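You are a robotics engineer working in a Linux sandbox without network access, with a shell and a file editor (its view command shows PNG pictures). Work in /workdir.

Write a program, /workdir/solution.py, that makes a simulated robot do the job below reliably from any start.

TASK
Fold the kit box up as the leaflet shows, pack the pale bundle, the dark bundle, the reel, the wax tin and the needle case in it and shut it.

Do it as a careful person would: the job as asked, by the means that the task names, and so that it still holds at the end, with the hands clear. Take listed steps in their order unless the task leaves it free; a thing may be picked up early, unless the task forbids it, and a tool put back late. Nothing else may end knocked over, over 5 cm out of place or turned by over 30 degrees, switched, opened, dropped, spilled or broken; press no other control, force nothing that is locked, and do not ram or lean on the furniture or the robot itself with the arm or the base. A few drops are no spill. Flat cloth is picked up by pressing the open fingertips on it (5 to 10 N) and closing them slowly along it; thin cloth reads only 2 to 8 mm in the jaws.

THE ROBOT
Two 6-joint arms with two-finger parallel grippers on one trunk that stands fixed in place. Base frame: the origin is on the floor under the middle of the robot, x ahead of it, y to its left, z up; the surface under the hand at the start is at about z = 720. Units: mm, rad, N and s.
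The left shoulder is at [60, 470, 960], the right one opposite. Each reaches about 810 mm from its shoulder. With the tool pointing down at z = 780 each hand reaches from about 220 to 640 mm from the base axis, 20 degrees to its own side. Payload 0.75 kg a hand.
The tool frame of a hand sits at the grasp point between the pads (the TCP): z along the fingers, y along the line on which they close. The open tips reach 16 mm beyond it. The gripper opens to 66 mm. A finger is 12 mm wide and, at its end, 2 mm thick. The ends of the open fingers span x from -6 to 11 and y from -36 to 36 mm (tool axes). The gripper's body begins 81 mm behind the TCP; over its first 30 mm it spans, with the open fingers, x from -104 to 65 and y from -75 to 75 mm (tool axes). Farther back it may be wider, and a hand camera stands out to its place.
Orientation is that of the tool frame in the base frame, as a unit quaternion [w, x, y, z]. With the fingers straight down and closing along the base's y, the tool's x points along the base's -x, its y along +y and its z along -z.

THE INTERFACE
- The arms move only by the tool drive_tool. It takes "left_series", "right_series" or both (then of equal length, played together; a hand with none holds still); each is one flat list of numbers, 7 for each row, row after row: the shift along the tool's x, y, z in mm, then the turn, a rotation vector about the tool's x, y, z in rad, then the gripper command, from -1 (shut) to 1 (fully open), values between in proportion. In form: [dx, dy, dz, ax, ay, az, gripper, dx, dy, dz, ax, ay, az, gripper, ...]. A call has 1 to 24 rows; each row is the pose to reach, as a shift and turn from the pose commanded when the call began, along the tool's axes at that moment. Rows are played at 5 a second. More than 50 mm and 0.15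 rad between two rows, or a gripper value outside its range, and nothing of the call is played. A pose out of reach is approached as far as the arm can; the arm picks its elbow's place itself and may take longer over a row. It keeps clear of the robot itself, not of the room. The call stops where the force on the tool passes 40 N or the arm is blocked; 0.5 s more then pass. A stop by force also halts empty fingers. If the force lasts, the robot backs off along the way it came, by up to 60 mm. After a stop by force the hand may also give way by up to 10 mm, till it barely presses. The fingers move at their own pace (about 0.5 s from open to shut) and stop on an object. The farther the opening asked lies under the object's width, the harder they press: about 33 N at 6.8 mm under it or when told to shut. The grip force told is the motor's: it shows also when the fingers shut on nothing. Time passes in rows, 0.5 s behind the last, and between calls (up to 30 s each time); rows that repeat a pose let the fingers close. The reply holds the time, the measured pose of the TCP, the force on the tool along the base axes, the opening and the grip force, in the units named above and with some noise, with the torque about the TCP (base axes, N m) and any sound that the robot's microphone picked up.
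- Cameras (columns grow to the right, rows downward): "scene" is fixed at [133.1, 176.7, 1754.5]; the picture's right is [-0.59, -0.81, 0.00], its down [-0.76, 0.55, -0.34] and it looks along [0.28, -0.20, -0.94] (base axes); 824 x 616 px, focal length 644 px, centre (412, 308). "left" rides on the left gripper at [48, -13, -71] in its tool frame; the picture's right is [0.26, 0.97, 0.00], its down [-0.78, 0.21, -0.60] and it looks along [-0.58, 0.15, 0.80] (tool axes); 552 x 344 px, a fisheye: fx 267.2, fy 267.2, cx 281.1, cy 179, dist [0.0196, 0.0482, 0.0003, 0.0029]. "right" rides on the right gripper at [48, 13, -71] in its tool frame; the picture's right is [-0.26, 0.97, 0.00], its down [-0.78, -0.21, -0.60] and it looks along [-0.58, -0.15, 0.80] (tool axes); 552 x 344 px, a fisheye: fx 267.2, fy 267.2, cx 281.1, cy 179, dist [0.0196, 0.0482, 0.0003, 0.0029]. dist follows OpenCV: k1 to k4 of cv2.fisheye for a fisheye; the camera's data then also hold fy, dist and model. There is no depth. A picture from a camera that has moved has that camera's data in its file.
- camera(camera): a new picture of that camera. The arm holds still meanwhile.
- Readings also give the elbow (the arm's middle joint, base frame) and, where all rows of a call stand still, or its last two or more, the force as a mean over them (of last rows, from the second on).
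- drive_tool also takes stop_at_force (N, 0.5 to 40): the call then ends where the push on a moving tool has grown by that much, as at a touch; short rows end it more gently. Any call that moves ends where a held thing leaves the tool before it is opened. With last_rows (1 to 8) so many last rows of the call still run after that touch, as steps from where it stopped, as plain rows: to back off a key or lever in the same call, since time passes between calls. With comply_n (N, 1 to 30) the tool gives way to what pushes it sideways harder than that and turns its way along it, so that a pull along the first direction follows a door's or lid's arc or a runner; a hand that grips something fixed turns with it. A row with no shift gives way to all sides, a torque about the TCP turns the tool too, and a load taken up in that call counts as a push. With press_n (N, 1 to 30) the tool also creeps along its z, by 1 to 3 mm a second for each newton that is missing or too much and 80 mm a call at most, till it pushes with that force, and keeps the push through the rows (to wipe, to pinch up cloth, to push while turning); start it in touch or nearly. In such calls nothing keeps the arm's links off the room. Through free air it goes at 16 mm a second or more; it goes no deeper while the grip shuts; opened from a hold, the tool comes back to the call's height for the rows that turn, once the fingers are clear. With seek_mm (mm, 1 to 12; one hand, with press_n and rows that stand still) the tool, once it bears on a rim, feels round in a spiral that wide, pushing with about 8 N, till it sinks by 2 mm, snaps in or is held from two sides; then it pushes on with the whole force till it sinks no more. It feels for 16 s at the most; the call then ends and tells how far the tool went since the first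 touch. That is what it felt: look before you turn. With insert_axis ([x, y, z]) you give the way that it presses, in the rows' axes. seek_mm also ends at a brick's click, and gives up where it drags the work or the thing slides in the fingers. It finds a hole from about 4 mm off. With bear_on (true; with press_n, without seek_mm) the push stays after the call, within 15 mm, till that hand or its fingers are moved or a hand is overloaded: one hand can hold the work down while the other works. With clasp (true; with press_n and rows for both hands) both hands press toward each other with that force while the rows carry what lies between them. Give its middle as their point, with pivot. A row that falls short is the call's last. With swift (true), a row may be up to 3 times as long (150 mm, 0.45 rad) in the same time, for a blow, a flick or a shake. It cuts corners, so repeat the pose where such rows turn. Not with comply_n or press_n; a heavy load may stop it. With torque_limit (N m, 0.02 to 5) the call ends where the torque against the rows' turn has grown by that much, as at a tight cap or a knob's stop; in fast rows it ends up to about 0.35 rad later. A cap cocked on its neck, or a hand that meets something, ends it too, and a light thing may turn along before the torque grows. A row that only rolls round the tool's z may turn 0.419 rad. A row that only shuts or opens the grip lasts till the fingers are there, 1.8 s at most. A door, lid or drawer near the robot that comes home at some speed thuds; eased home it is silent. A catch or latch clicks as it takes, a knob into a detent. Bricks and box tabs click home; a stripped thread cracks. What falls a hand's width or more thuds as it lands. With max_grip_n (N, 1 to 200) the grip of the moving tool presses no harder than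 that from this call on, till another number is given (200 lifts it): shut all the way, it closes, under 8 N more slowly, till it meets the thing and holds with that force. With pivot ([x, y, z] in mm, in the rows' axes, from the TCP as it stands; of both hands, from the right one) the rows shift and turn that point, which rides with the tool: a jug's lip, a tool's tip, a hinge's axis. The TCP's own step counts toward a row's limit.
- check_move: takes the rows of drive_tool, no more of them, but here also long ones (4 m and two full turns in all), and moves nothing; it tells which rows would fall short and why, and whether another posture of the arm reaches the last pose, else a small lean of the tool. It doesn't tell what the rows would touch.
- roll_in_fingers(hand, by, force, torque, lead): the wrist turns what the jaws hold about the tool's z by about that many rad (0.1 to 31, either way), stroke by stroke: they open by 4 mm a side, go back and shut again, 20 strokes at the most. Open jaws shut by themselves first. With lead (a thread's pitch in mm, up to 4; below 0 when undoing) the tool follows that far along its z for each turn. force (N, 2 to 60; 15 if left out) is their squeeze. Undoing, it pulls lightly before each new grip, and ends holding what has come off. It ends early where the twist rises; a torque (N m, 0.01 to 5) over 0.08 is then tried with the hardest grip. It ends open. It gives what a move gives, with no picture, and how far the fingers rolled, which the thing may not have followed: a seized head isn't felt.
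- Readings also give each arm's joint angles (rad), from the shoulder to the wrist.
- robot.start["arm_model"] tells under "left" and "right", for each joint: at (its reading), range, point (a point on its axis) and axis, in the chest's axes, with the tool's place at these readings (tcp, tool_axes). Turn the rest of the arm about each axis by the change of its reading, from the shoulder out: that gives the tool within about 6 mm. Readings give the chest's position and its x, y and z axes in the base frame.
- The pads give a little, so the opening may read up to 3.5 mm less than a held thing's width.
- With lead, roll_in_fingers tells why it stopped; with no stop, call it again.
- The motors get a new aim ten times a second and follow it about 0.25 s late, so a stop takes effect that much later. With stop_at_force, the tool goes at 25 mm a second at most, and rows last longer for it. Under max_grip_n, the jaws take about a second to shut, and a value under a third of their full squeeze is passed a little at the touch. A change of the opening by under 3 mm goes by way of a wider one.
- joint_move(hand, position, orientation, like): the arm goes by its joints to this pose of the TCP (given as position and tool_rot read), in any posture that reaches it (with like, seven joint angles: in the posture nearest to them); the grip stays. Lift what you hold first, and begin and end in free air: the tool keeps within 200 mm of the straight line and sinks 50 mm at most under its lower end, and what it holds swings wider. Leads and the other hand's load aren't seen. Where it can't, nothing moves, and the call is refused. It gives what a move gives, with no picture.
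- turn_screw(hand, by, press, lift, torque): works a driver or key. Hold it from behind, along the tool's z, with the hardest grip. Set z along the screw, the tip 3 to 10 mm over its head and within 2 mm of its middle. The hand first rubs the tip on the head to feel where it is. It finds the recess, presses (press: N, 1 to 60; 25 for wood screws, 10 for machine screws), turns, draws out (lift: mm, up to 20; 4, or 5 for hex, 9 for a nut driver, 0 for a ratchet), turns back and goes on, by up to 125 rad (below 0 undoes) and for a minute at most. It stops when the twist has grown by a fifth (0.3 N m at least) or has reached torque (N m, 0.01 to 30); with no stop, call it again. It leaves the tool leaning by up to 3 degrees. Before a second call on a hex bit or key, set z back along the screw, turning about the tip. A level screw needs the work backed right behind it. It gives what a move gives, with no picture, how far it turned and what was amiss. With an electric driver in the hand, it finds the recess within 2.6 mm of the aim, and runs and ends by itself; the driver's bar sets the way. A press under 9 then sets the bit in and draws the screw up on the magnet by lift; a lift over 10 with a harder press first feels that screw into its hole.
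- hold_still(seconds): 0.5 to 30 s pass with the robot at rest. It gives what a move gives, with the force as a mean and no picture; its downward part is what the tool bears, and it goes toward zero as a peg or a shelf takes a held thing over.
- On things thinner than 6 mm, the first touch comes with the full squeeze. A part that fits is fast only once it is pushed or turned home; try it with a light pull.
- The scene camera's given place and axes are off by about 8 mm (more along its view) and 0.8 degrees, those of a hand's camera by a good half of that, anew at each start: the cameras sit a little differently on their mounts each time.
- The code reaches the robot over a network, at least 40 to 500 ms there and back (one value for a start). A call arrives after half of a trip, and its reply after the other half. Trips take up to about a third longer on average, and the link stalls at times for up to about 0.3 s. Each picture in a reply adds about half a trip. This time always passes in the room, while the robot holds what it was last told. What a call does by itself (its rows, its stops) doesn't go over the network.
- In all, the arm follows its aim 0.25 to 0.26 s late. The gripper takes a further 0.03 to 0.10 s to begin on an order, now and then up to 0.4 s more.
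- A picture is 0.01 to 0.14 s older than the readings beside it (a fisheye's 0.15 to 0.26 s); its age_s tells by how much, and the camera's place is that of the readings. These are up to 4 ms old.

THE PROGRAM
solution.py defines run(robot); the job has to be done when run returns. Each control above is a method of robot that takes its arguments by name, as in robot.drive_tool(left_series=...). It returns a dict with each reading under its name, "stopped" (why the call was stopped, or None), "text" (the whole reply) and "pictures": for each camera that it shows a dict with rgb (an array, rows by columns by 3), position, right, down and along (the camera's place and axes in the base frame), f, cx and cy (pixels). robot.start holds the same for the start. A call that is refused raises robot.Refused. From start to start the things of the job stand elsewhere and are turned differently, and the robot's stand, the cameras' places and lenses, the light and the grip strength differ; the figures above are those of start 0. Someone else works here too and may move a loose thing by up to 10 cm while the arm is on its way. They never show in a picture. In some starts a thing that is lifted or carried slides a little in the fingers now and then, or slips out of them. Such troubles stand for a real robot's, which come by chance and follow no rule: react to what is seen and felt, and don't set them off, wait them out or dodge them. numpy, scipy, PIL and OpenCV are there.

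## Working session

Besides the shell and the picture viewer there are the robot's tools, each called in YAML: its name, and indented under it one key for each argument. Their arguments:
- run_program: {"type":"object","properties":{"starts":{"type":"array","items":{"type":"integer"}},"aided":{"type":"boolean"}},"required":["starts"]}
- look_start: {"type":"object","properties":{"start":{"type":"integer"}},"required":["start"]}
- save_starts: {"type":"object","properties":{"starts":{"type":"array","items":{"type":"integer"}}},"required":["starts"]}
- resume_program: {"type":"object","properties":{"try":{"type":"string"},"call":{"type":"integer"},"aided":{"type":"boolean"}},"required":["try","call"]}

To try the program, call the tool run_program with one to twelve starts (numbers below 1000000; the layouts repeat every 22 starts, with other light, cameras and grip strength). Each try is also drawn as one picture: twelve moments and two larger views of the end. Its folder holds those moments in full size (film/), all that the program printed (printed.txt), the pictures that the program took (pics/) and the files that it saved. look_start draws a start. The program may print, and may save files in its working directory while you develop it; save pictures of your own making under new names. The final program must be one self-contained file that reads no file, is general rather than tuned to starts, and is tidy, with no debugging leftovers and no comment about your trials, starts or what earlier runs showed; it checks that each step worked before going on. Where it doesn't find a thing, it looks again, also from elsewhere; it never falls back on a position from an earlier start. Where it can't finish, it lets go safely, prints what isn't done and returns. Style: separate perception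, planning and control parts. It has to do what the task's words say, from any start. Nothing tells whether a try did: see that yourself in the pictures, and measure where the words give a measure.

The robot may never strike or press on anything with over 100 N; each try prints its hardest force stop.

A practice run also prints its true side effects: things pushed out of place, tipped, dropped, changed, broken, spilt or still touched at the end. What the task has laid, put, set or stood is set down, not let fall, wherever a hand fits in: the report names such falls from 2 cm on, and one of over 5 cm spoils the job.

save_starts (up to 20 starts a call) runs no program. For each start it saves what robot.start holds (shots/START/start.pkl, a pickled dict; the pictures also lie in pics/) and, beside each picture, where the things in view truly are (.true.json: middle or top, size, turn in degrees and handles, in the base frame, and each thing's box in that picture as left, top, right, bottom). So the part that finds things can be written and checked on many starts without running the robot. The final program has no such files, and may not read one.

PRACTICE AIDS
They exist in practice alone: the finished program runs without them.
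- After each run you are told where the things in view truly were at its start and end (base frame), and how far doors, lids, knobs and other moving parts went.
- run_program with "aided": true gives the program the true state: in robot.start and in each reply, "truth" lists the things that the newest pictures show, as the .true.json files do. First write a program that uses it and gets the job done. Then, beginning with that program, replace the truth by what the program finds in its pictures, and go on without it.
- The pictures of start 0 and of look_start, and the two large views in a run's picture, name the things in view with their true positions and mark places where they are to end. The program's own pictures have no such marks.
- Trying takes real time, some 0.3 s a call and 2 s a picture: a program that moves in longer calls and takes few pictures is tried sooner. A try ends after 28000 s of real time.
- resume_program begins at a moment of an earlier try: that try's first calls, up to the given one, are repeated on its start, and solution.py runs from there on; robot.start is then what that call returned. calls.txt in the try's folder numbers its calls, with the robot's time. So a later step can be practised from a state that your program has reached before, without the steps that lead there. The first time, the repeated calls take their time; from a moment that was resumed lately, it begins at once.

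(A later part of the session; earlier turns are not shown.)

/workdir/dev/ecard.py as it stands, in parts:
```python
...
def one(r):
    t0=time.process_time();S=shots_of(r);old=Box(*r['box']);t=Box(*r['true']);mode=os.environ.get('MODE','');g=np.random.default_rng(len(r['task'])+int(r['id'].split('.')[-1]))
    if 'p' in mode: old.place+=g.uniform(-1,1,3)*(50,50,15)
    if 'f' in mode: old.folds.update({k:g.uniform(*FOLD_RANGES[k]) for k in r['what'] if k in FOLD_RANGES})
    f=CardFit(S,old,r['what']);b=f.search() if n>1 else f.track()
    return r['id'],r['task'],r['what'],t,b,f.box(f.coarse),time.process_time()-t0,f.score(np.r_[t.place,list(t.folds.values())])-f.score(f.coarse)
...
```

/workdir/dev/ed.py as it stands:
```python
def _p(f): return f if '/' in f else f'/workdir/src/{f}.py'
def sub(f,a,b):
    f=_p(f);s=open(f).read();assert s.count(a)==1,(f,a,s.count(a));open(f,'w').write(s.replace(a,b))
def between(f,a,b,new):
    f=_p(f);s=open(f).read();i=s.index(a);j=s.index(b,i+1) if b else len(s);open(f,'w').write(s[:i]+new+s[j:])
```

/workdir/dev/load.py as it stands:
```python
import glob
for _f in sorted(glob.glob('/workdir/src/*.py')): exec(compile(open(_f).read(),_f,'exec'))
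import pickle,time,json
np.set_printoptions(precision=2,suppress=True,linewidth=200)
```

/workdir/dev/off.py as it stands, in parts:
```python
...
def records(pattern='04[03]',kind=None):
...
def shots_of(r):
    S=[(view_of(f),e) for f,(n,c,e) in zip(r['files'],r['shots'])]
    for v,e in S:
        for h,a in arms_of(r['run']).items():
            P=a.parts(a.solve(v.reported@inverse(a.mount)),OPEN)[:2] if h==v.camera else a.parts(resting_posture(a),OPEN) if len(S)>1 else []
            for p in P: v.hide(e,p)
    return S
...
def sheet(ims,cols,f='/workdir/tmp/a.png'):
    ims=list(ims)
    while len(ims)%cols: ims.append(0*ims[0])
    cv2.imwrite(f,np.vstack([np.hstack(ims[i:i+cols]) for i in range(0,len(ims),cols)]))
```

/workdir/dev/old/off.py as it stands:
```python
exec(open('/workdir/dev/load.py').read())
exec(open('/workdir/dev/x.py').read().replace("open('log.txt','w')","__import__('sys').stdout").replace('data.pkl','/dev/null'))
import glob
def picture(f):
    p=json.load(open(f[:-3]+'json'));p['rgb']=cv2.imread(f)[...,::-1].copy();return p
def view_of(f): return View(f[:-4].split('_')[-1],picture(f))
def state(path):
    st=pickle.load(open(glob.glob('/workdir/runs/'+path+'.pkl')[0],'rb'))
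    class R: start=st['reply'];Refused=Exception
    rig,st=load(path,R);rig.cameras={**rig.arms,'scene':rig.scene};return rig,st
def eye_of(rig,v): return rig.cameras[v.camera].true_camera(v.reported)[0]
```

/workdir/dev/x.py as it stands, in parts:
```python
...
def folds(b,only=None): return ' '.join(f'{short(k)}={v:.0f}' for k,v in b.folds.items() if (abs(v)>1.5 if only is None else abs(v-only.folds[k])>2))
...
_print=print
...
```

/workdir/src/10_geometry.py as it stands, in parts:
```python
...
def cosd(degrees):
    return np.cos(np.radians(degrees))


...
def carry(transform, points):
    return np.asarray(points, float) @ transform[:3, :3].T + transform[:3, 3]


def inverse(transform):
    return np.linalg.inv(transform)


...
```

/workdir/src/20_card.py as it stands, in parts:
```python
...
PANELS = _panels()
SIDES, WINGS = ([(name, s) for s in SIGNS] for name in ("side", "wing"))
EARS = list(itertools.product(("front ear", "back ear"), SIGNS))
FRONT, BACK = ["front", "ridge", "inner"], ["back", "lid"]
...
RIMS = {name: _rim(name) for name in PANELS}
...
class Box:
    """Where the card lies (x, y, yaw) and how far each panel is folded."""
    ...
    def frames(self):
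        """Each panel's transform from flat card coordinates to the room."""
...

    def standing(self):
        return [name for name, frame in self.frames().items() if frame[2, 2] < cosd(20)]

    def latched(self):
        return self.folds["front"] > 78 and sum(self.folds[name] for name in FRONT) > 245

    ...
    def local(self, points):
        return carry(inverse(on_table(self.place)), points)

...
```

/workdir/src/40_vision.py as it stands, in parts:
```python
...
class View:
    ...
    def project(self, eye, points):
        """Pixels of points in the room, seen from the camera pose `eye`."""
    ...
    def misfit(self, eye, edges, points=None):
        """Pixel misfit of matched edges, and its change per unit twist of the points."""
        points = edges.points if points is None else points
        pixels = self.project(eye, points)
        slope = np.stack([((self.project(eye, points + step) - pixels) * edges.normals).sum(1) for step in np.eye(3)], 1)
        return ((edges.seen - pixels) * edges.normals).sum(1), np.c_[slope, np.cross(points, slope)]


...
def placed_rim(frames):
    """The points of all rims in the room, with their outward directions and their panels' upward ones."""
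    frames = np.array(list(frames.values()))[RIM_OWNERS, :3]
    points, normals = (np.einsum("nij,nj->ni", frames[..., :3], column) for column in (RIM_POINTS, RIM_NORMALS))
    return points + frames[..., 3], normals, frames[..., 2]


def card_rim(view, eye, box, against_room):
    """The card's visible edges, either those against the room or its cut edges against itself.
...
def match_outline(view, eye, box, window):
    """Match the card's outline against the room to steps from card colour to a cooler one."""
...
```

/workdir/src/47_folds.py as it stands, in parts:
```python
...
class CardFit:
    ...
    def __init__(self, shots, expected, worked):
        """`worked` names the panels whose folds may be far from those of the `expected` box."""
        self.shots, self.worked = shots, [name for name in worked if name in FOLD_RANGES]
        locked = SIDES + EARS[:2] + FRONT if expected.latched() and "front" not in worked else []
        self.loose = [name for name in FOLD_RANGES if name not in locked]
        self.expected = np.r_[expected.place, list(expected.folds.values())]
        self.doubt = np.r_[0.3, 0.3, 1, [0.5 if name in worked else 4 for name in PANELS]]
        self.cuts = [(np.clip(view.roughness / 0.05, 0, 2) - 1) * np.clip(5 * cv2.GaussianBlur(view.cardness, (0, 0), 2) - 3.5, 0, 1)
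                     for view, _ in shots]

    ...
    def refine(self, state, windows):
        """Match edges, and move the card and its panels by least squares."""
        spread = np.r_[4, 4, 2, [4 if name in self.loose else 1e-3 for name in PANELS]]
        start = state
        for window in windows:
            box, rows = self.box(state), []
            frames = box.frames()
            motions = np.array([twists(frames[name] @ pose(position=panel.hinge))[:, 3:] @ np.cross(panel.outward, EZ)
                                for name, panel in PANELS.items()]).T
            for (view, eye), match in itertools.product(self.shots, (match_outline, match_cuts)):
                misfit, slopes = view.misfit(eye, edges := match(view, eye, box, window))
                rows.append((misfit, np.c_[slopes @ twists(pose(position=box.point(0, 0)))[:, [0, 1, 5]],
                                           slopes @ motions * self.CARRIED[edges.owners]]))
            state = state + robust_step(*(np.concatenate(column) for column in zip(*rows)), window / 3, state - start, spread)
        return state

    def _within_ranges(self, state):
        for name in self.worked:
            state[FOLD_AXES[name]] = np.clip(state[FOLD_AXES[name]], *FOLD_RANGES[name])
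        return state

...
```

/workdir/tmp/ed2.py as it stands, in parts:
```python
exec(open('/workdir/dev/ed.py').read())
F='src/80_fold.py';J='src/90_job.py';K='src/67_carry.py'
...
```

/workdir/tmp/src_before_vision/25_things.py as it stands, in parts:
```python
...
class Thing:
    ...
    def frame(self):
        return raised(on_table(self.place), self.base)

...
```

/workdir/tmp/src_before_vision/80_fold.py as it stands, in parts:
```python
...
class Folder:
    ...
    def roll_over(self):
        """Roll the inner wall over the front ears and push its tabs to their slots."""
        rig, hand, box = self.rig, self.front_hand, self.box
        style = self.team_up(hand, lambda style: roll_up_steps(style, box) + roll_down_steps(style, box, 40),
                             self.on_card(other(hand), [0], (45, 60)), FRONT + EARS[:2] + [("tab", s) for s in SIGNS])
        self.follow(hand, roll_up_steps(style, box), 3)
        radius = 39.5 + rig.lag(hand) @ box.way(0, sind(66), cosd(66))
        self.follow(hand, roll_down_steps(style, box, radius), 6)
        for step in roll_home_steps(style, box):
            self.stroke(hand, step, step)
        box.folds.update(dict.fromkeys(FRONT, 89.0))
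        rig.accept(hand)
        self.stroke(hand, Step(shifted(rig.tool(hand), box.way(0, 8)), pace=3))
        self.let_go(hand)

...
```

View /workdir/tmp/a.png

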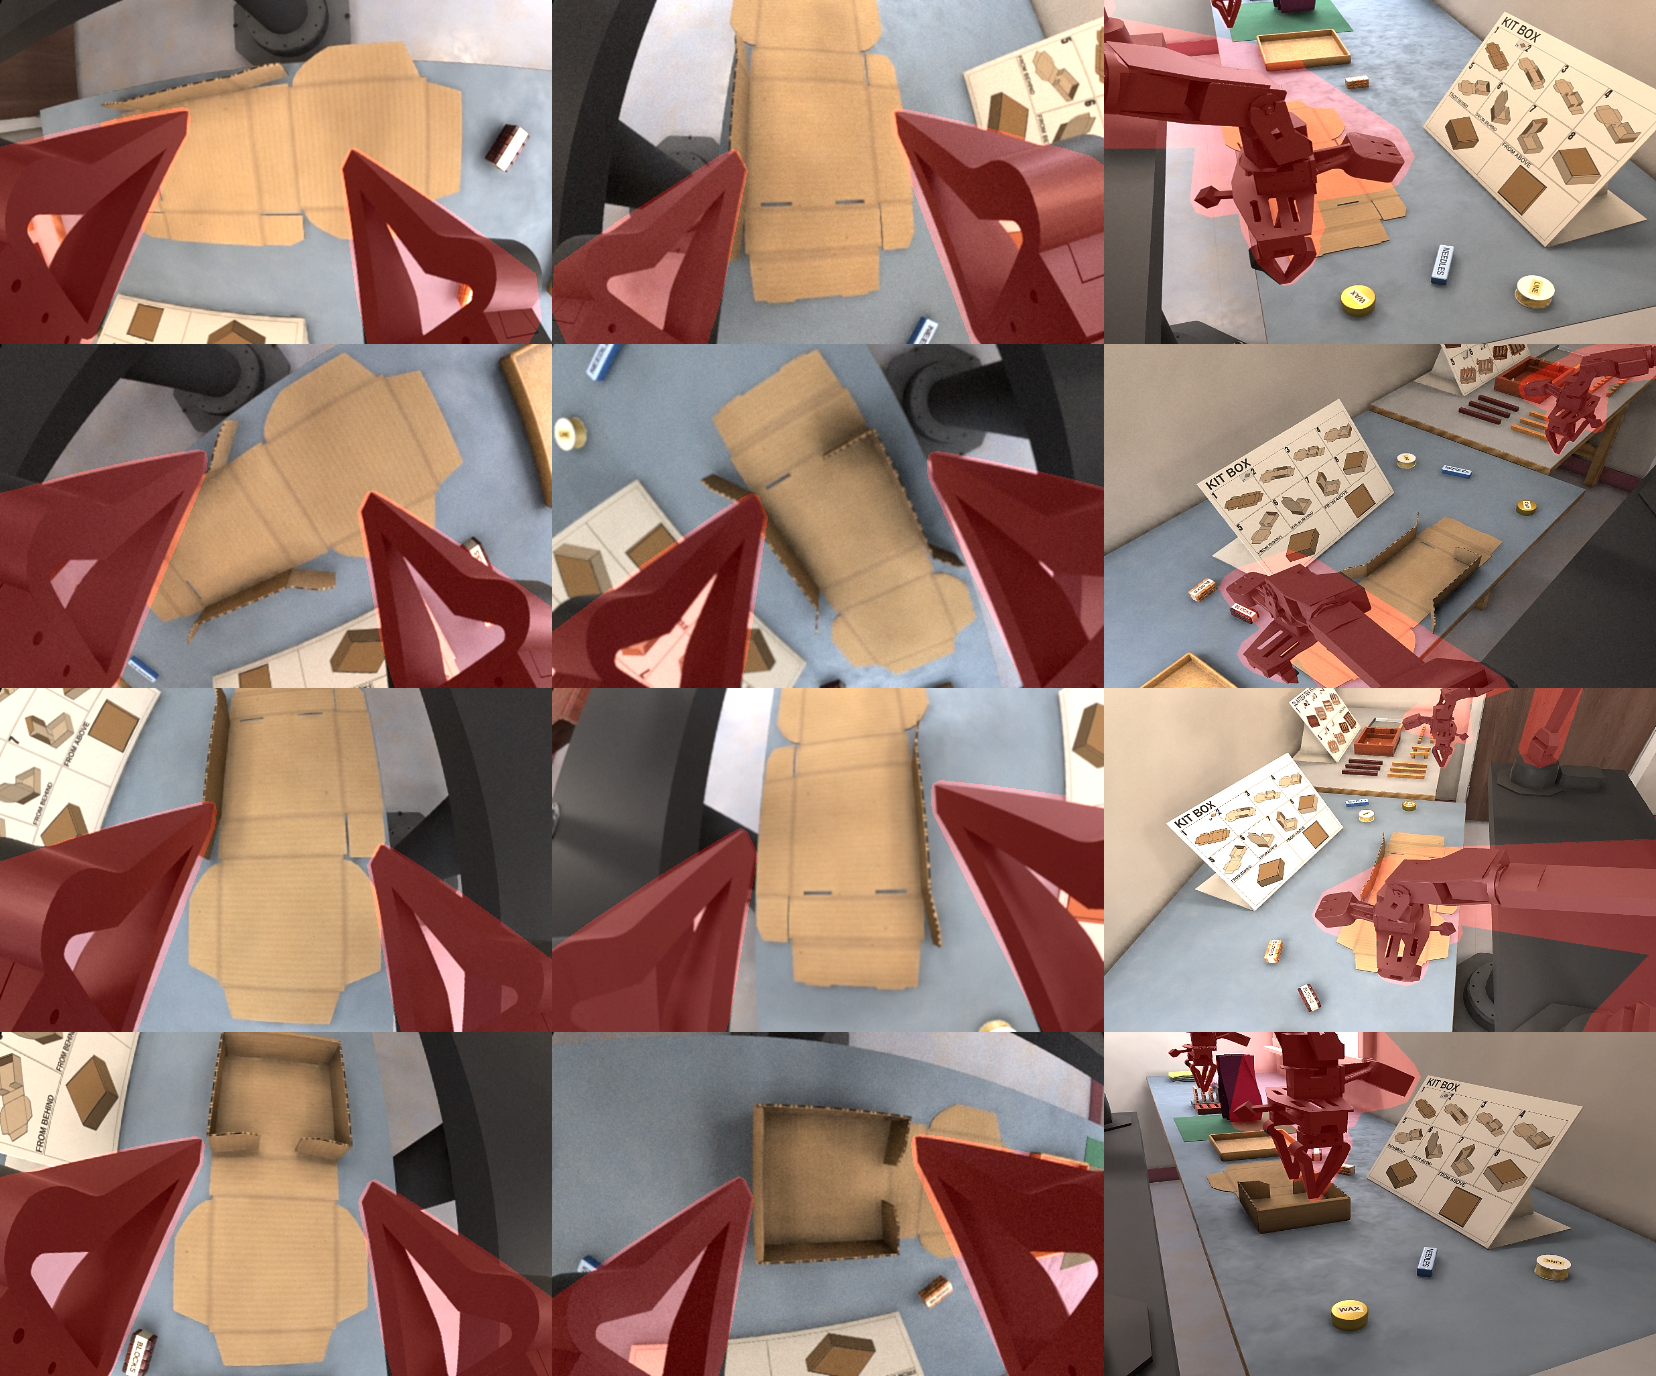

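```bash
cd /workdir; cat > tmp/ed1.py <<'E'
exec(open('/workdir/dev/ed.py').read())
between('47_folds','        locked = SIDES','        self.expected =','''        locked = SIDES + FRONT + EARS[:2] if expected.latched() else EARS[:2] if expected.folds["front"] > 30 else []
        self.loose = [name for name in FOLD_RANGES if name in worked or (name in expected.standing(8) and name not in locked)]
''')
sub('47_folds','[4 if name in self.loose else 1e-3 for name in PANELS]','[4 if name in self.worked else 1 if name in self.loose else 1e-3 for name in PANELS]')
sub('47_folds','''window / 3, state - start, spread)
        return state''','''window / 3, state - start, spread)
        return self._within_ranges(state)''')
sub('20_card','''    def standing(self):
        return [name for name, frame in self.frames().items() if frame[2, 2] < cosd(20)]''','''    def standing(self, least=20.0):
        return [name for name, frame in self.frames().items() if frame[2, 2] < cosd(least)]''')
sub('80_fold','dict.fromkeys(FRONT, 89.0)','dict.fromkeys(FRONT + SIDES + EARS[:2], 89.5)')
sub('/workdir/dev/ecard.py',"    if 'p' in mode","    if 'roll' in r['task'] and old.latched(): old.folds.update(dict.fromkeys(SIDES+EARS[:2],89.5))\n    if 'p' in mode")
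E
python3 tmp/ed1.py; time python3 dev/ecard.py 1 1
```

```text
040.110.23 fold wing -1 0.2s [-0.6 -0.2 -0.3] ds -82 wL 0>5>5 beR 71>88>88
040.110.24 fold wing -1 0.1s [-0.1 -1.4 -0. ] ds 242 wL 11>1>1
040.110.26 fold wing +1 0.2s [ 0.7  0.  -0.1] ds -228 wR 15>29>23
040.116.11 fold side +1 0.1s [-0.5  0.   0.1] ds -568 sR 16>0>12
040.116.20 raise the front wall 0.2s [ 1.2 -0.4 -0.5] ds 1044 inner -0>27>16
040.116.25 fold wing -1 0.1s [-0.4 -0.4 -0.4] ds -385 wL 0>1>6 beR 70>85>85
040.116.26 fold wing -1 0.2s [ 0.4 -0.2  0. ] ds -307 wL 11>15>18
040.116.28 fold wing +1 0.2s [ 1.4 -0.4  0.1] ds -311 wR 20>23>26
040.117.6 fold side +1 0.1s [-0.1 -0.3  0.1] ds -738 sR 18>0>10
040.117.13 raise the front wall 0.2s [-2.6 -0.1  0.1] ds -225 ridge 6>0>-1
040.117.14 raise the front wall 0.2s [-1.8 -0.3  0.1] ds -81 sR 85>90>90 feR 80>77>77
040.117.19 fold wing -1 0.2s [ 0.1  0.5 -0. ] ds -176 wL 14>12>20 beR 71>88>88
040.117.21 fold wing +1 0.2s [ 2.6 -1.4  0.4] ds -283 wR 14>18>22
040.119.27 fold side -1 0.2s [-1.4 12.4 -0. ] ds -230 sL 0>21>20
040.123.10 fold side +1 0.1s [-0.6 -1.1  0.2] ds -1042 sR 21>1>7
040.123.18 raise the front wall 0.2s [ 1.5 -0.4 -0.2] ds -28 ridge 4>3>-4 inner -0>22>15
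040.123.23 fold wing -1 0.1s [-0.5 -1.1 -0.2] ds -98 wL 0>6>7 beR 71>80>80
040.123.25 fold wing -1 0.2s [17.8 -0.8  5.2] ds 1003 wL 0>5>13 beL 81>89>89
040.123.26 fold wing -1 0.1s [-0.8 -0.8 -0.2] ds -121 wL 0>3>7
040.123.27 fold wing -1 0.2s [-0.4 -0.6 -0.2] ds -185 wL 0>3>8
040.123.28 fold wing -1 0.1s [-0.3 -0.7 -0.1] ds -18 wL 0>0>7
040.123.29 fold wing -1 0.1s [-0.4 -0.8 -0.2] ds -126 wL 0>1>8
040.126.11 fold side -1 0.2s [-2.3 13.9 -0. ] ds 181 sL 1>25>21
040.126.27 fold side -1 0.2s [-0.8  3.5 -0.2] ds 1240 sL 0>7>6
040.129.8 fold side -1 0.2s [ 0.3 -0.7 -0. ] ds -945 sL 0>21>18
040.129.9 fold side -1 0.2s [-4.  22.  -0.6] ds -654 sL 0>8>9
040.129.13 fold side -1 0.1s [-1.8 53.3 -1.2] ds -420 
040.129.14 fold side -1 0.2s [ 0.7 -0.9 -0. ] ds -1172 sL 0>18>17
040.131.6 fold side -1 0.1s [ 0.7 -3.9 -0.1] ds -629 sL 0>14>3
040.131.8 fold side -1 0.2s [-0.5 -1.2 -0.2] ds -323 sL 14>26>20
040.131.12 fold side +1 0.1s [-0.2 -0.1  0.1] ds -422 sR 17>3>14
040.131.21 raise the front wall 0.1s [ 1.1 -0.  -0.2] ds -80 inner 0>11>8
040.131.26 fold wing -1 0.2s [-1.5  0.9 -0.3] ds -28 beR 70>85>85
040.131.27 fold wing -1 0.1s [-1.1  0.9 -0.2] ds 74 wL 6>0>9
040.131.30 fold wing +1 0.2s [-0.2 -0.3 -0. ] ds -485 wR 10>20>19
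043.133.8 fold side +1 0.2s [-0.3 -1.8 -0.1] ds -296 sR 22>12>18
043.133.13 fold side -1 0.1s [ 0.3 -5.4 -0. ] ds 54 sL 14>0>6
043.133.20 raise the front wall 0.2s [ 0.4 -0.6 -0.3] ds 263 ridge 4>-0>-6 inner -0>24>18
043.133.26 fold wing -1 0.2s [-1.   1.1 -0.3] ds -200 wL 1>18>7
043.133.29 fold wing -1 0.1s [-0.7 -0.1 -0.3] ds -372 wL 0>18>3
043.133.31 fold wing -1 0.2s [-0.2  2.8 -0.1] ds -386 wL 0>13>8
043.133.32 fold wing -1 0.2s [-0.5  0.3 -0.2] ds -238 wL 0>17>4
043.133.33 fold wing -1 0.2s [-0.3  2.2 -0. ] ds -286 wL 1>9>7
043.133.34 fold wing -1 0.1s [-0.3  2.1 -0.2] ds -320 wL 0>20>8
043.133.37 fold wing -1 0.1s [ 0.1  3.2 -0. ] ds -93 wL 0>20>10
043.133.38 fold wing -1 0.1s [-0.   1.8 -0.1] ds -45 wL 0>16>7
043.133.41 fold wing -1 0.2s [ 0.2  0.6 -0.1] ds -500 wL 0>3>3
043.133.44 fold wing -1 0.1s [-0.1  2.  -0.2] ds -403 wL 0>10>6
043.133.46 fold wing -1 0.2s [ 0.   0.9 -0.1] ds -289 wL 0>12>4
043.135.9 fold side -1 0.2s [ 0.5 -0.5 -0. ] ds -596 sL 13>3>3
043.135.16 raise the front wall 0.2s [ 2.6  0.2 -0.2] ds -182 ridge 6>1>-5 inner -0>22>14
043.135.21 fold wing -1 0.1s [3.6 0.7 0.5] ds -477 wL 0>11>6
043.135.24 fold wing -1 0.2s [2.6 1.  0.1] ds -983 wL 2>7>6
043.135.29 fold wing +1 0.2s [ 0.   3.3 -0.2] ds -477 
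043.137.12 fold side -1 0.1s [-0.5  0.3 -0.1] ds -187 sL 16>6>5
043.137.19 raise the front wall 0.2s [-2.8 -1.   0. ] ds -229 ridge 7>1>-1 inner 0>13>8
043.137.24 fold wing -1 0.2s [ 0.   0.5 -0.2] ds -501 wL 3>4>7
043.137.27 fold wing +1 0.2s [1.4 0.3 0.2] ds -373 wR 17>23>22
043.140.10 fold side -1 0.2s [-0.2 -4.7  0.1] ds 88 sL 14>0>3
043.140.17 raise the front wall 0.2s [ 0.6  0.  -0.4] ds 166 inner 2>17>11
043.140.23 fold wing -1 0.2s [1.6 1.2 0. ] ds -949 wL 16>22>20
043.140.25 fold wing +1 0.2s [3.2 0.3 0.5] ds 296 wR 17>22>20
043.141.15 raise the front wall 0.2s [ 1.2 -0.9 -0.1] ds 172 ridge 4>0>-6 inner -0>25>18
043.141.21 fold wing -1 0.2s [-0.3  3.  -0.1] ds -383 wL 18>13>22
043.141.23 fold wing +1 0.1s [ 1.5 -0.4  0.2] ds -442 wR 18>24>23
043.142.11 fold side +1 0.1s [-0.1  0.1  0.1] ds -413 sR 24>10>15
043.142.18 fold side -1 0.1s [ 0.4 -2.7 -0.1] ds -526 sL 12>2>4
043.142.24 raise the front wall 0.2s [-0.3 -0.3 -0.1] ds 376 inner 0>21>13
043.142.34 fold wing -1 0.1s [2.3 0.5 0.2] ds -586 wL 0>4>4
043.142.36 fold wing -1 0.1s [2.4 0.2 0.3] ds -475 wL 0>3>3
043.142.37 fold wing -1 0.1s [3.  0.3 0.4] ds -512 wL 0>11>6
043.142.39 fold wing -1 0.1s [2.  0.5 0.1] ds -603 wL 0>5>4
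043.142.40 fold wing -1 0.1s [2.5 0.3 0.3] ds -519 wL 1>7>5
043.142.42 fold wing -1 0.1s [2.7 0.3 0.3] ds -266 wL 1>9>6
043.142.44 fold wing -1 0.1s [ 2.8 -0.1  0.3] ds -594 wL 1>10>6
043.142.45 fold wing -1 0.1s [2.8 0.3 0.2] ds -740 wL 1>7>5
043.142.46 fold wing -1 0.1s [2.3 0.5 0.2] ds -530 wL 1>5>4
043.144.4 fold side +1 0.1s [-0.1  0.1 -0.2] ds -302 sR 8>21>11
043.144.17 raise the front wall 0.2s [ 0.9 -1.   0. ] ds -392 inner -0>21>16
043.144.25 fold wing -1 0.1s [1.9 0.9 0.2] ds -285 wL 0>4>3
043.144.26 fold wing -1 0.2s [1.8 0.5 0.2] ds -252 wL 0>2>3
043.144.33 fold wing -1 0.1s [2.9 0.4 0.5] ds -132 wL 0>7>6
043.144.38 fold wing -1 0.1s [1.9 0.1 0.3] ds -198 wL 3>6>7
043.144.39 fold wing -1 0.1s [1.4 0.3 0.2] ds -371 wL 14>16>17
043.144.42 fold wing +1 0.2s [1.2 0.4 0.4] ds -450 wR 20>19>24
043.146.17 raise the front wall 0.2s [ 1.1 -0.3 -0.3] ds -12 ridge 5>-1>-6 inner -0>21>16
043.146.26 fold wing +1 0.2s [1.8 0.7 0.4] ds -201 wR 17>25>21
043.149.10 fold side -1 0.2s [-0.8 -4.7 -0.2] ds -281 
043.149.21 raise the front wall 0.2s [ 0.3  0.6 -0.1] ds 140 ridge 8>-0>-6 inner -0>25>18
043.149.26 fold wing -1 0.3s [ 1.4 -0.5 -0.2] ds 132 wL 7>19>13
043.149.27 fold wing -1 0.1s [ 1.5 -0.3 -0.2] ds -199 wL 21>26>25
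043.150.13 raise the front wall 0.2s [ 1.4 -1.7 -0.4] ds 325 ridge 6>0>-6 inner -0>26>20
043.150.18 fold wing -1 0.2s [1.  0.3 0.2] ds 181 wL 12>24>17
043.150.20 fold wing +1 0.2s [1.5 0.1 0.4] ds -220 wR 16>16>21
043.152.14 raise the front wall 0.2s [ 0.6 -0.9 -0.3] ds 836 ridge 7>1>-6 inner 0>27>18
043.152.20 fold wing -1 0.1s [ 1.5 -0.4  0.1] ds -584 wL 4>9>8
043.152.21 fold wing -1 0.2s [ 0.7 -0.1 -0.1] ds -623 wL 18>20>22
043.152.23 fold wing +1 0.1s [ 2.4 -0.1  0.3] ds 106 wR 16>22>21
044.157.10 bring 0.1s [-1.1 11.2 -0. ] ds 418 
044.157.11 bring 0.1s [-0.1  6.  -0.1] ds -55 
044.157.25 bring 0.1s [1.2 1.2 0.2] ds 1518 wL 1>14>9
044.157.26 bring 0.1s [1.8 0.9 0.3] ds 615 wL 1>9>8
044.157.27 bring 0.2s [2.1 0.6 0.4] ds 2742 wL 1>0>6
044.157.28 bring 0.1s [1.6 0.5 0.1] ds -466 wL 1>10>9
044.157.29 bring 0.1s [1.5 0.4 0.1] ds -515 wL -0>3>7
044.157.30 bring 0.1s [1.6 0.4 0.1] ds 331 wL 1>9>9
044.157.31 bring 0.2s [1.7 0.3 0.1] ds 420 wL 0>9>10
044.157.32 bring 0.1s [ 2.3 -0.   0.1] ds -777 wL 0>9>6
044.157.33 bring 0.1s [ 2.3 -0.   0.3] ds -24 wL 0>11>6
044.157.34 bring 0.1s [ 2.3 -0.4  0.3] ds -194 wL 1>11>6
044.157.35 bring 0.1s [ 2.1 -0.1  0.1] ds -542 wL 1>13>7
044.157.36 bring 0.2s [ 2.2 -0.8  0.2] ds -539 wL 0>15>8
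044.157.37 bring 0.1s [2.  0.1 0.1] ds -562 wL 1>13>7
044.157.38 bring 0.1s [2.2 0.  0.1] ds -688 wL 1>4>4
044.157.40 bring 0.2s [ 2.2 -3.   1.2] ds 1123 wL 0>26>14
044.164.13 bring 0.1s [ 0.8 -3.3  0.1] ds -529 
044.164.26 bring 0.1s [1.7 0.3 0.4] ds 1159 wL 1>14>8
044.164.27 bring 0.1s [1.6 0.3 0.3] ds 2121 wL 1>8>8
044.164.28 bring 0.2s [2.  0.4 0.4] ds 2728 wL 1>8>8
044.164.29 bring 0.1s [2.1 0.4 0.3] ds 572 wL 0>8>8
044.164.30 bring 0.1s [2.3 0.2 0.3] ds 952 wL 1>9>8
044.164.31 bring 0.1s [ 2.1 -0.2  0.3] ds 460 wL 0>9>8
044.164.32 bring 0.1s [2.4 0.  0.2] ds -150 wL 1>13>11
044.164.33 bring 0.1s [ 2.2 -0.6  0.3] ds -106 wL 1>7>5
044.164.35 bring 0.1s [ 4.5 -1.8  1.9] ds 1478 wL 1>32>19
044.179.18 bring 0.2s [-5.  31.3 -0.1] ds -196 sL 0>25>27
044.179.25 bring 0.1s [1.6 0.6 0.2] ds -326 wL 0>6>4
044.179.26 bring 0.1s [2.5 0.5 0.4] ds -146 wL 1>13>8
044.179.27 bring 0.1s [1.7 0.7 0.2] ds -55 wL 1>4>5
044.179.28 bring 0.1s [1.6 0.8 0.1] ds -519 wL 0>2>4
044.179.29 bring 0.1s [1.8 0.7 0.1] ds -506 wL 0>6>4
044.179.30 bring 0.1s [2.1 0.7 0.2] ds -271 wL 0>2>4
044.179.31 bring 0.1s [2.3 0.4 0.2] ds -362 wL 1>5>5
044.179.33 bring 0.1s [ 1.6  1.8 -0.1] ds 11 wL 0>9>4
044.179.34 bring 0.1s [ 1.5  1.4 -0.1] ds -73 wL 1>9>5
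044.186.26 bring 0.1s [1.2 0.2 0.1] ds 204 wL 1>6>5
044.186.30 bring 0.1s [ 2.1 -0.2  0.3] ds -123 wL 1>6>5
044.186.31 bring 0.1s [3.  0.8 0.3] ds 996 wL 0>8>4
044.201.10 bring 0.2s [-5.1 26.5 -0.1] ds 387 sL 1>24>25
044.201.25 bring 0.1s [0.8 1.8 0. ] ds 673 wL 0>10>7
044.201.26 bring 0.2s [ 1.   1.5 -0.1] ds -48 wL 0>9>7
044.201.27 bring 0.1s [1.6 1.4 0. ] ds 659 wL 0>9>8
044.201.29 bring 0.1s [ 1.2  2.  -0.1] ds -386 wL 0>0>4
044.201.30 bring 0.1s [ 1.1  1.4 -0. ] ds 27 wL 0>10>9
044.201.31 bring 0.1s [2.4 1.3 0.1] ds -518 wL 1>8>7
044.201.32 bring 0.1s [ 3.5 -0.6  0.4] ds -444 
044.201.33 bring 0.1s [ 4.2 -2.4  0.9] ds -147 wL 0>14>6
044.201.35 bring 0.2s [ 4.1 -2.2  0.7] ds -199 wL 0>9>4
044.201.39 bring 0.1s [ 2.  -0.8  0.2] ds -435 wL 1>17>8
044.201.40 bring 0.1s [ 2.4 -0.6  0.2] ds -194 wL 0>15>6
044.201.41 bring 0.1s [ 2.2 -0.2  0. ] ds -553 wL 0>10>5
044.201.46 bring 0.2s [ 2.2 -0.1 -0. ] ds -556 wL 0>5>3
044.201.47 bring 0.1s [ 2.1  0.3 -0.1] ds -632 wL 0>6>4
044.201.48 bring 0.1s [ 2.3 -0.7  0.1] ds -689 wL 0>5>4
044.201.49 bring 0.1s [ 1.8 -0.7  0.2] ds 73 wL 1>10>6
044.208.10 bring 0.2s [-4.4 28.2 -0. ] ds -307 sL 1>27>26
044.208.16 bring 0.2s [-1.   4.9 -0. ] ds -552 sL 1>20>19
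044.208.17 bring 0.2s [-0.8  5.8 -0.1] ds -613 sL 1>13>17
044.208.20 bring 0.1s [-0.6  4.9  0. ] ds -721 sL 0>18>19
044.208.21 bring 0.1s [-0.3  3.2 -0.1] ds -440 
044.208.24 bring 0.1s [0.9 0.7 0.1] ds 10 wL 0>8>9
044.208.25 bring 0.1s [1.  0.3 0. ] ds -223 wL 1>0>6
044.208.26 bring 0.1s [ 0.8 -0.1  0.1] ds -403 wL 1>0>6
044.208.27 bring 0.2s [1.2 0.  0.3] ds -62 wL 0>26>9
044.208.28 bring 0.1s [1.8 0.  0.1] ds -1103 wL 0>0>6
044.208.29 bring 0.1s [ 2.7 -1.7  0.5] ds -681 wL 0>9>6
044.208.30 bring 0.1s [ 1.9 -0.8  0.2] ds -950 wL 1>6>4
044.208.31 bring 0.1s [ 1.9 -1.4  0.3] ds -871 wL 0>10>6
044.208.33 bring 0.1s [ 1.9 -1.2  0.3] ds -864 wL 0>9>5
044.208.34 bring 0.1s [ 1.7 -1.1  0.2] ds -852 wL 1>9>6
044.208.36 bring 0.1s [ 1.8 -0.6  0.1] ds -809 wL 0>6>3
044.208.38 bring 0.1s [ 2.  -1.6  0.3] ds -964 wL 1>8>5
044.208.39 bring 0.2s [ 1.6 -1.6  0.3] ds -605 wL 1>9>6
044.208.40 bring 0.1s [ 1.5 -1.7  0.3] ds -847 wL 0>8>5
044.223.24 bring 0.1s [0.7 1.5 0.1] ds -62 wL 0>9>8
044.223.25 bring 0.1s [0.9 1.6 0.1] ds 1355 wL 0>10>7
044.223.26 bring 0.1s [1.9 1.  0.3] ds 2586 wL 1>8>7
044.223.27 bring 0.1s [1.4 1.4 0.1] ds -653 wL 1>10>9
044.223.28 bring 0.1s [ 0.9  1.9 -0.1] ds -254 wL -0>11>8
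044.223.29 bring 0.2s [2.  1.8 0.2] ds 503 wL -0>14>9
044.223.30 bring 0.1s [1.3 1.2 0.1] ds 445 wL 0>11>10
044.223.32 bring 0.1s [ 1.8 -0.7  0.3] ds 206 wL 0>17>9
044.223.33 bring 0.1s [ 2.4 -0.5  0.3] ds 92 wL 0>13>6
044.223.34 bring 0.1s [1.8 0.9 0. ] ds -324 wL 0>7>3
044.223.35 bring 0.1s [ 1.5 -0.5  0.2] ds 119 wL 0>16>9
044.223.36 bring 0.1s [ 1.9 -0.6  0.2] ds -3 wL 0>15>7
044.223.37 bring 0.1s [ 2.2 -0.8  0.3] ds -107 wL 1>14>7
044.223.39 bring 0.2s [ 4.2 -1.7  1.5] ds 1584 wL 0>27>16
044.245.2 bring 0.1s [  0.7 -11.4  -0. ] ds -165 sL 0>1>8
044.245.28 bring 0.1s [2.6 0.4 0.2] ds -927 wL 1>8>5
044.245.29 bring 0.1s [2.3 0.6 0.2] ds -807 wL 0>7>5
044.245.30 bring 0.1s [2.4 0.6 0.2] ds -341 wL 1>4>5
044.245.31 bring 0.1s [2.3 0.5 0.1] ds -785 wL 1>4>4
044.245.32 bring 0.1s [2.9 0.2 0.3] ds -937 wL 0>8>5
044.245.33 bring 0.1s [2.  0.4 0.1] ds -899 wL 1>4>4
044.245.36 bring 0.2s [ 3.  -0.1  0.9] ds 1145 wL 0>26>12
044.245.42 bring 0.1s [ 3.1 -0.7  0.3] ds -624 
044.245.43 bring 0.1s [ 3.5 -2.2  0.5] ds -682 wL -0>11>3
044.267.10 bring 0.2s [-6.9 37.3 -0.6] ds 1841 
044.267.15 bring 0.1s [-1.6  7.8 -0. ] ds 37 sL 0>18>18
044.267.20 bring 0.2s [-4.4 10.6  0.1] ds -10 sL 0>23>23
044.267.24 bring 0.1s [1.8 1.6 0. ] ds 517 wL 0>9>8
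044.267.25 bring 0.2s [ 2.1  1.  -0. ] ds -56 wL 0>11>10
044.267.26 bring 0.1s [11.1 -0.   2.1] ds -84 
044.267.27 bring 0.2s [ 9.9 -7.7  2.4] ds 78 wL 1>22>19
044.267.28 bring 0.1s [ 3.3 -0.7  0.3] ds -375 
044.267.29 bring 0.1s [ 3.8 -1.5  0.4] ds -608 
044.267.33 bring 0.2s [ 2.7 -0.6  0.2] ds -616 wL 1>3>4
044.267.34 bring 0.2s [ 3.3 -1.7  0.4] ds -342 wL 0>13>7
044.267.35 bring 0.2s [ 3.7 -2.4  0.5] ds -418 wL 0>18>9
044.267.37 bring 0.2s [ 3.6 -2.7  0.5] ds -390 wL 0>19>11
044.267.38 bring 0.2s [ 2.9 -1.9  0.3] ds -391 wL 0>9>6
044.267.39 bring 0.1s [ 3.7 -3.1  0.6] ds -810 wL 1>11>6
044.267.40 bring 0.2s [ 2.6 -2.5  0.3] ds -631 wL 0>13>7
044.267.41 bring 0.1s [ 2.4 -1.6  0.2] ds -567 wL 3>11>8
back ear    307 mean 0.3 sd 1.9 p95 0.2 max 17.0
flap*       15 mean -0.0 sd 0.9 p95 1.4 max 1.4
front       110 mean -0.0 sd 0.0 p95 0.0 max 0.0
front ear   307 mean -0.0 sd 0.2 p95 0.0 max 3.1
front*      28 mean -0.3 sd 1.2 p95 2.4 max 2.7
inner       110 mean -0.0 sd 0.0 p95 0.0 max 0.1
inner*      28 mean 8.7 sd 7.0 p95 18.4 max 19.9
place       700 mean [0.9 0.2 0. ] sd [1.4 3.6 0.3] p95 [2.8 2.7 0.4] max [17.8 53.3  5.2]
ridge       110 mean 0.0 sd 0.0 p95 0.0 max 0.1
ridge*      28 mean -5.4 sd 4.5 p95 12.4 max 13.5
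side        507 mean 0.0 sd 0.2 p95 0.1 max 4.8
side*       355 mean 0.6 sd 4.2 p95 8.1 max 26.6
wing        43 mean 0.0 sd 0.0 p95 0.1 max 0.1
wing*       280 mean 4.0 sd 3.2 p95 8.8 max 18.5
cpu 0.1
real	0m53.884s
user	1m42.957s
sys	0m2.118s
```

```bash
cd /workdir; cat > tmp/v6.py <<'E'
exec(open('/workdir/dev/off.py').read())
R={r['id']:r for r in records('04[034]')};ims=[]
for i in sys.argv[1:]:
    r=R[i];t=Box(*r['true'])
    for v,e in shots_of(r):
        im=cv2.resize(cv2.convertScaleAbs(v.rgb[...,::-1],alpha=1.5),None,fx=1.5,fy=1.5,interpolation=cv2.INTER_CUBIC)
        p,n,f=placed_rim(t.frames())
        for u in (v.project(e,(p+f*1.25)[~RIM_CUT])+.5)*1.5-.5: cv2.circle(im,tuple(np.round(u).astype(int)),1,(255,0,0),-1)
        for u in (v.project(e,card_rim(v,e,t,True)[0])+.5)*1.5-.5: cv2.circle(im,tuple(np.round(u).astype(int)),1,(0,255,0),-1)
        ims.append(im);_print(i,folds(t),t.local(e[:3,3]))
sheet(ims,2)
E
python3 tmp/v6.py 043.133.37 044.157.31 044.267.35 043.140.25 044.201.10 043.140.10
```

```text
043.133.37 front=89 ridge=89 inner=90 sL=90 feL=90 beL=97 sR=89 feR=90 beR=96 [-123.6  298.2  110.5]
044.157.31 sL=9 [-117.7  251.7  120.9]
044.267.35 sL=12 [-98.  209.3 116.7]
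043.140.25 front=89 ridge=89 inner=90 sL=90 feL=90 beL=92 wL=97 sR=89 feR=90 beR=97 wR=17 [122.8 246.8 124.7]
044.201.10  [-112.    59.5  114.3]
043.140.10 sL=14 sR=84 feR=-6 beR=-6 [-106.1   24.   141.8]
```

View /workdir/tmp/a.png

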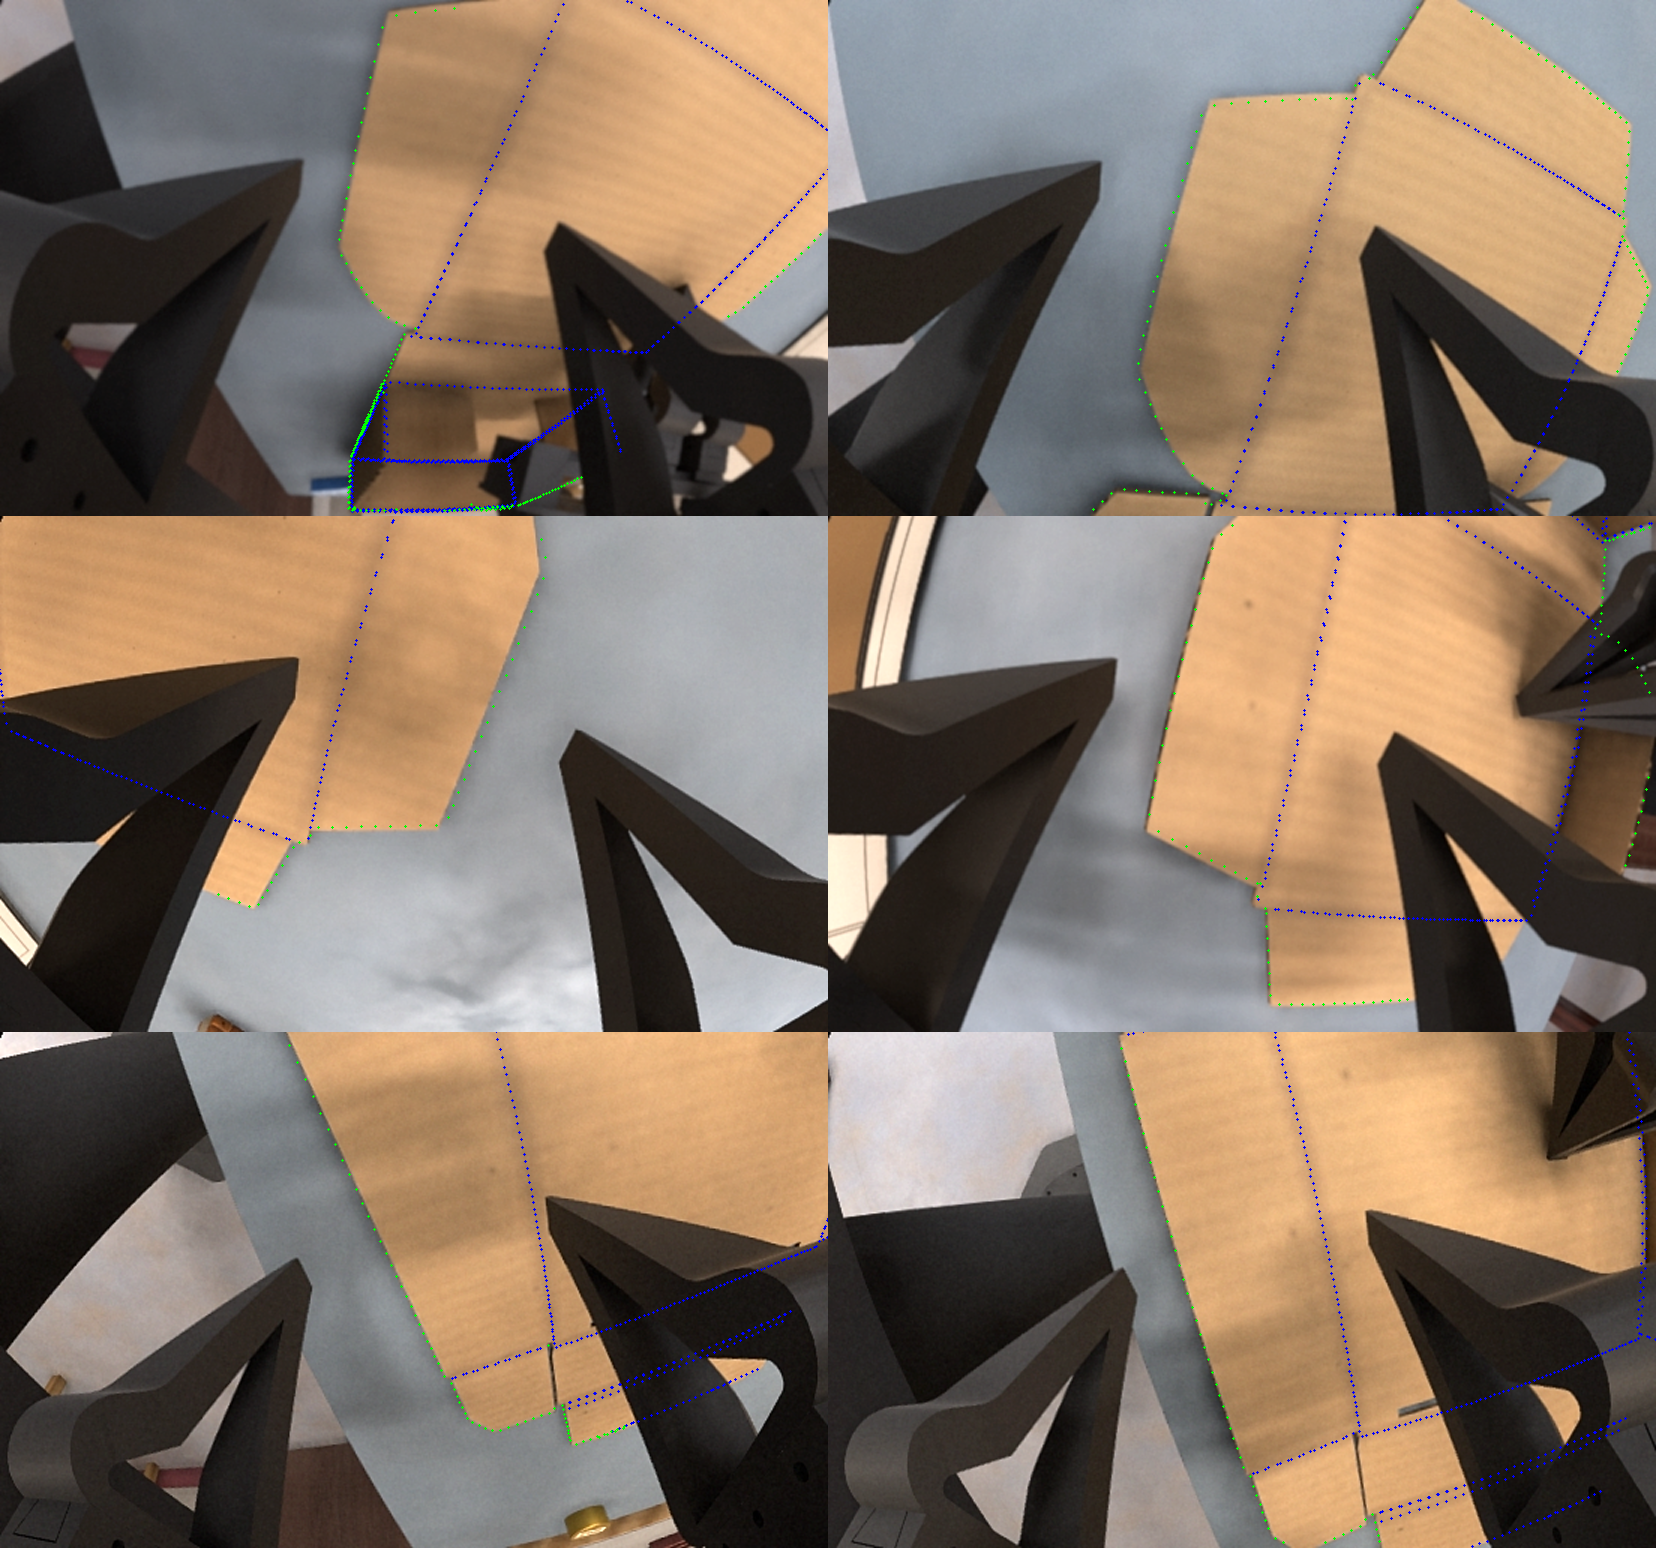

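```bash
cd /workdir; cat > dev/eout.py <<'E'
exec(open('/workdir/dev/off.py').read())
R=[r for r in records('04[034]','card') if r['true']];names=list(PANELS);A={}
for r in R[::2]:
    t=Box(*r['true']);F=t.frames()
    for v,e in shots_of(r):
        if v.camera=='scene': continue
        E=match_outline(v,e,t,8)
        if not len(E.points): continue
        m,s=v.misfit(e,E)
        for o in set(E.owners):
            n=names[o];k=E.owners==o
            if F[n][2,2]<cosd(25): continue
            p=carry(inverse(F[n]),E.points[k])[:,:2];j=np.linalg.norm(p[:,None]-RIMS[n][0][None,:,:2],axis=2).argmin(1)
            g=(s[k,:3]*(RIMS[n][1][j]@F[n][:3,:3].T)).sum(1)
            for jj,mm,gg in zip(j,m[k],g):
                if gg>0.6:
                    q=RIMS[n][0][jj];ol=PANELS[n].outline;ed=np.roll(ol,-1,0)-ol;of=q[:2]-ol;cr=abs(ed[:,0]*of[:,1]-ed[:,1]*of[:,0])/np.linalg.norm(ed,axis=1);i=cr.argmin();u=of[i]@ed[i]/(ed[i]@ed[i])
                    a,b=ol[i],ol[(i+1)%len(ol)]
                    if not isinstance(n,str) and n[1]<0 or isinstance(n,str) and a[0]+b[0]<0: a,b,u=b*(-1,1),a*(-1,1),1-u
                    A.setdefault((n if isinstance(n,str) else n[0],tuple(a.tolist()),tuple(b.tolist())),[]).append((u,mm/gg,gg))
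for k,v in sorted(A.items()):
    v=np.array(v)
    if len(v)>100: _print(*k,len(v),*['|'+' '.join('%5.1f'%np.median(v[w,1]) if (w:=(v[:,0]>=a)&(v[:,0]<a+.34)&((v[:,2]>1.4)==c)).sum()>15 else '    .' for a in(0,.33,.66)) for c in(False,True)])
E
python3 dev/eout.py
```

```text
back (81.5, 86.6) (81.5, 137.8) 4205 | -0.0   0.1   0.1 |    .     .  -0.3
back ear (85.0, 141.0) (85.0, 83.2) 123 | -1.1     .     . |    .     .     .
back ear (120.0, 141.0) (85.0, 141.0) 1188 |  0.1   0.2  -0.3 |    .     .     .
back ear (131.5, 83.2) (131.5, 121.0) 1542 | -0.8  -0.9  -0.9 | -0.7  -0.8     .
back ear (131.5, 121.0) (120.0, 141.0) 747 | -0.6  -0.0   0.3 |    .     .     .
flap (60.3, 342.6) (-60.3, 342.6) 4799 |  0.9   0.9   0.8 |  0.3   0.4   0.8
flap (73.0, 300.6) (60.3, 342.6) 3767 | -0.2   0.1   0.4 | -0.9  -0.7  -0.4
floor (81.5, -86.6) (81.5, 86.6) 1251 |  5.1   5.1   2.4 |    .     .     .
front (-83.5, -137.8) (83.5, -137.8) 339 |  0.3     .   1.0 |    .     .     .
front (83.5, -137.8) (83.5, -86.6) 972 | -0.4  -0.3  -0.6 |    .     .     .
front ear (85.0, -142.5) (120.3, -142.5) 1434 |  0.7   0.7   0.6 |    .     .     .
front ear (85.0, -83.2) (85.0, -142.5) 146 |    .     .   0.0 |    .     .  -0.0
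front ear (120.3, -142.5) (131.5, -123.0) 803 |  0.4  -0.1  -0.7 |    .     .     .
front ear (131.5, -123.0) (131.5, -83.2) 1480 | -0.8  -0.7  -0.7 | -0.9  -0.9  -0.9
inner (-76.0, -193.70000000000002) (76.0, -193.70000000000002) 3815 |  2.7   0.1   2.6 | -0.3  -0.5   0.4
inner (76.0, -193.70000000000002) (79.3, -144.70000000000002) 3082 | -0.3  -0.4  -0.5 |    .     .     .
lid (77.0, 137.8) (77.0, 300.6) 3681 |  1.5   2.7   1.8 | -0.1     .   0.4
lid (77.0, 300.6) (-77.0, 300.6) 573 |  0.7     .   0.6 |    .     .   0.7
side (133.0, -83.2) (133.0, 83.2) 7623 | -0.3  -0.3  -0.4 | -0.6  -0.6  -0.6
tab (30.0, -196.4) (59.0, -196.4) 1364 |  0.4   0.4   0.4 | -0.0   0.0   0.1
wing (77.0, 143.0) (91.0, 149.0) 1160 |  0.2   0.4   0.5 |    .     .     .
wing (91.0, 149.0) (104.0, 163.0) 1821 |  0.3   0.6   0.5 |  0.0   0.2   0.1
wing (104.0, 163.0) (120.5, 190.0) 3271 |  0.3   0.3  -0.4 | -0.0   0.0  -0.7
wing (120.5, 190.0) (120.5, 275.0) 7367 | -0.3  -0.3  -0.3 | -0.9  -1.0  -1.0
wing (120.5, 275.0) (77.0, 292.5) 3916 |  1.7   1.8   1.7 |  1.4   1.4   1.3
```

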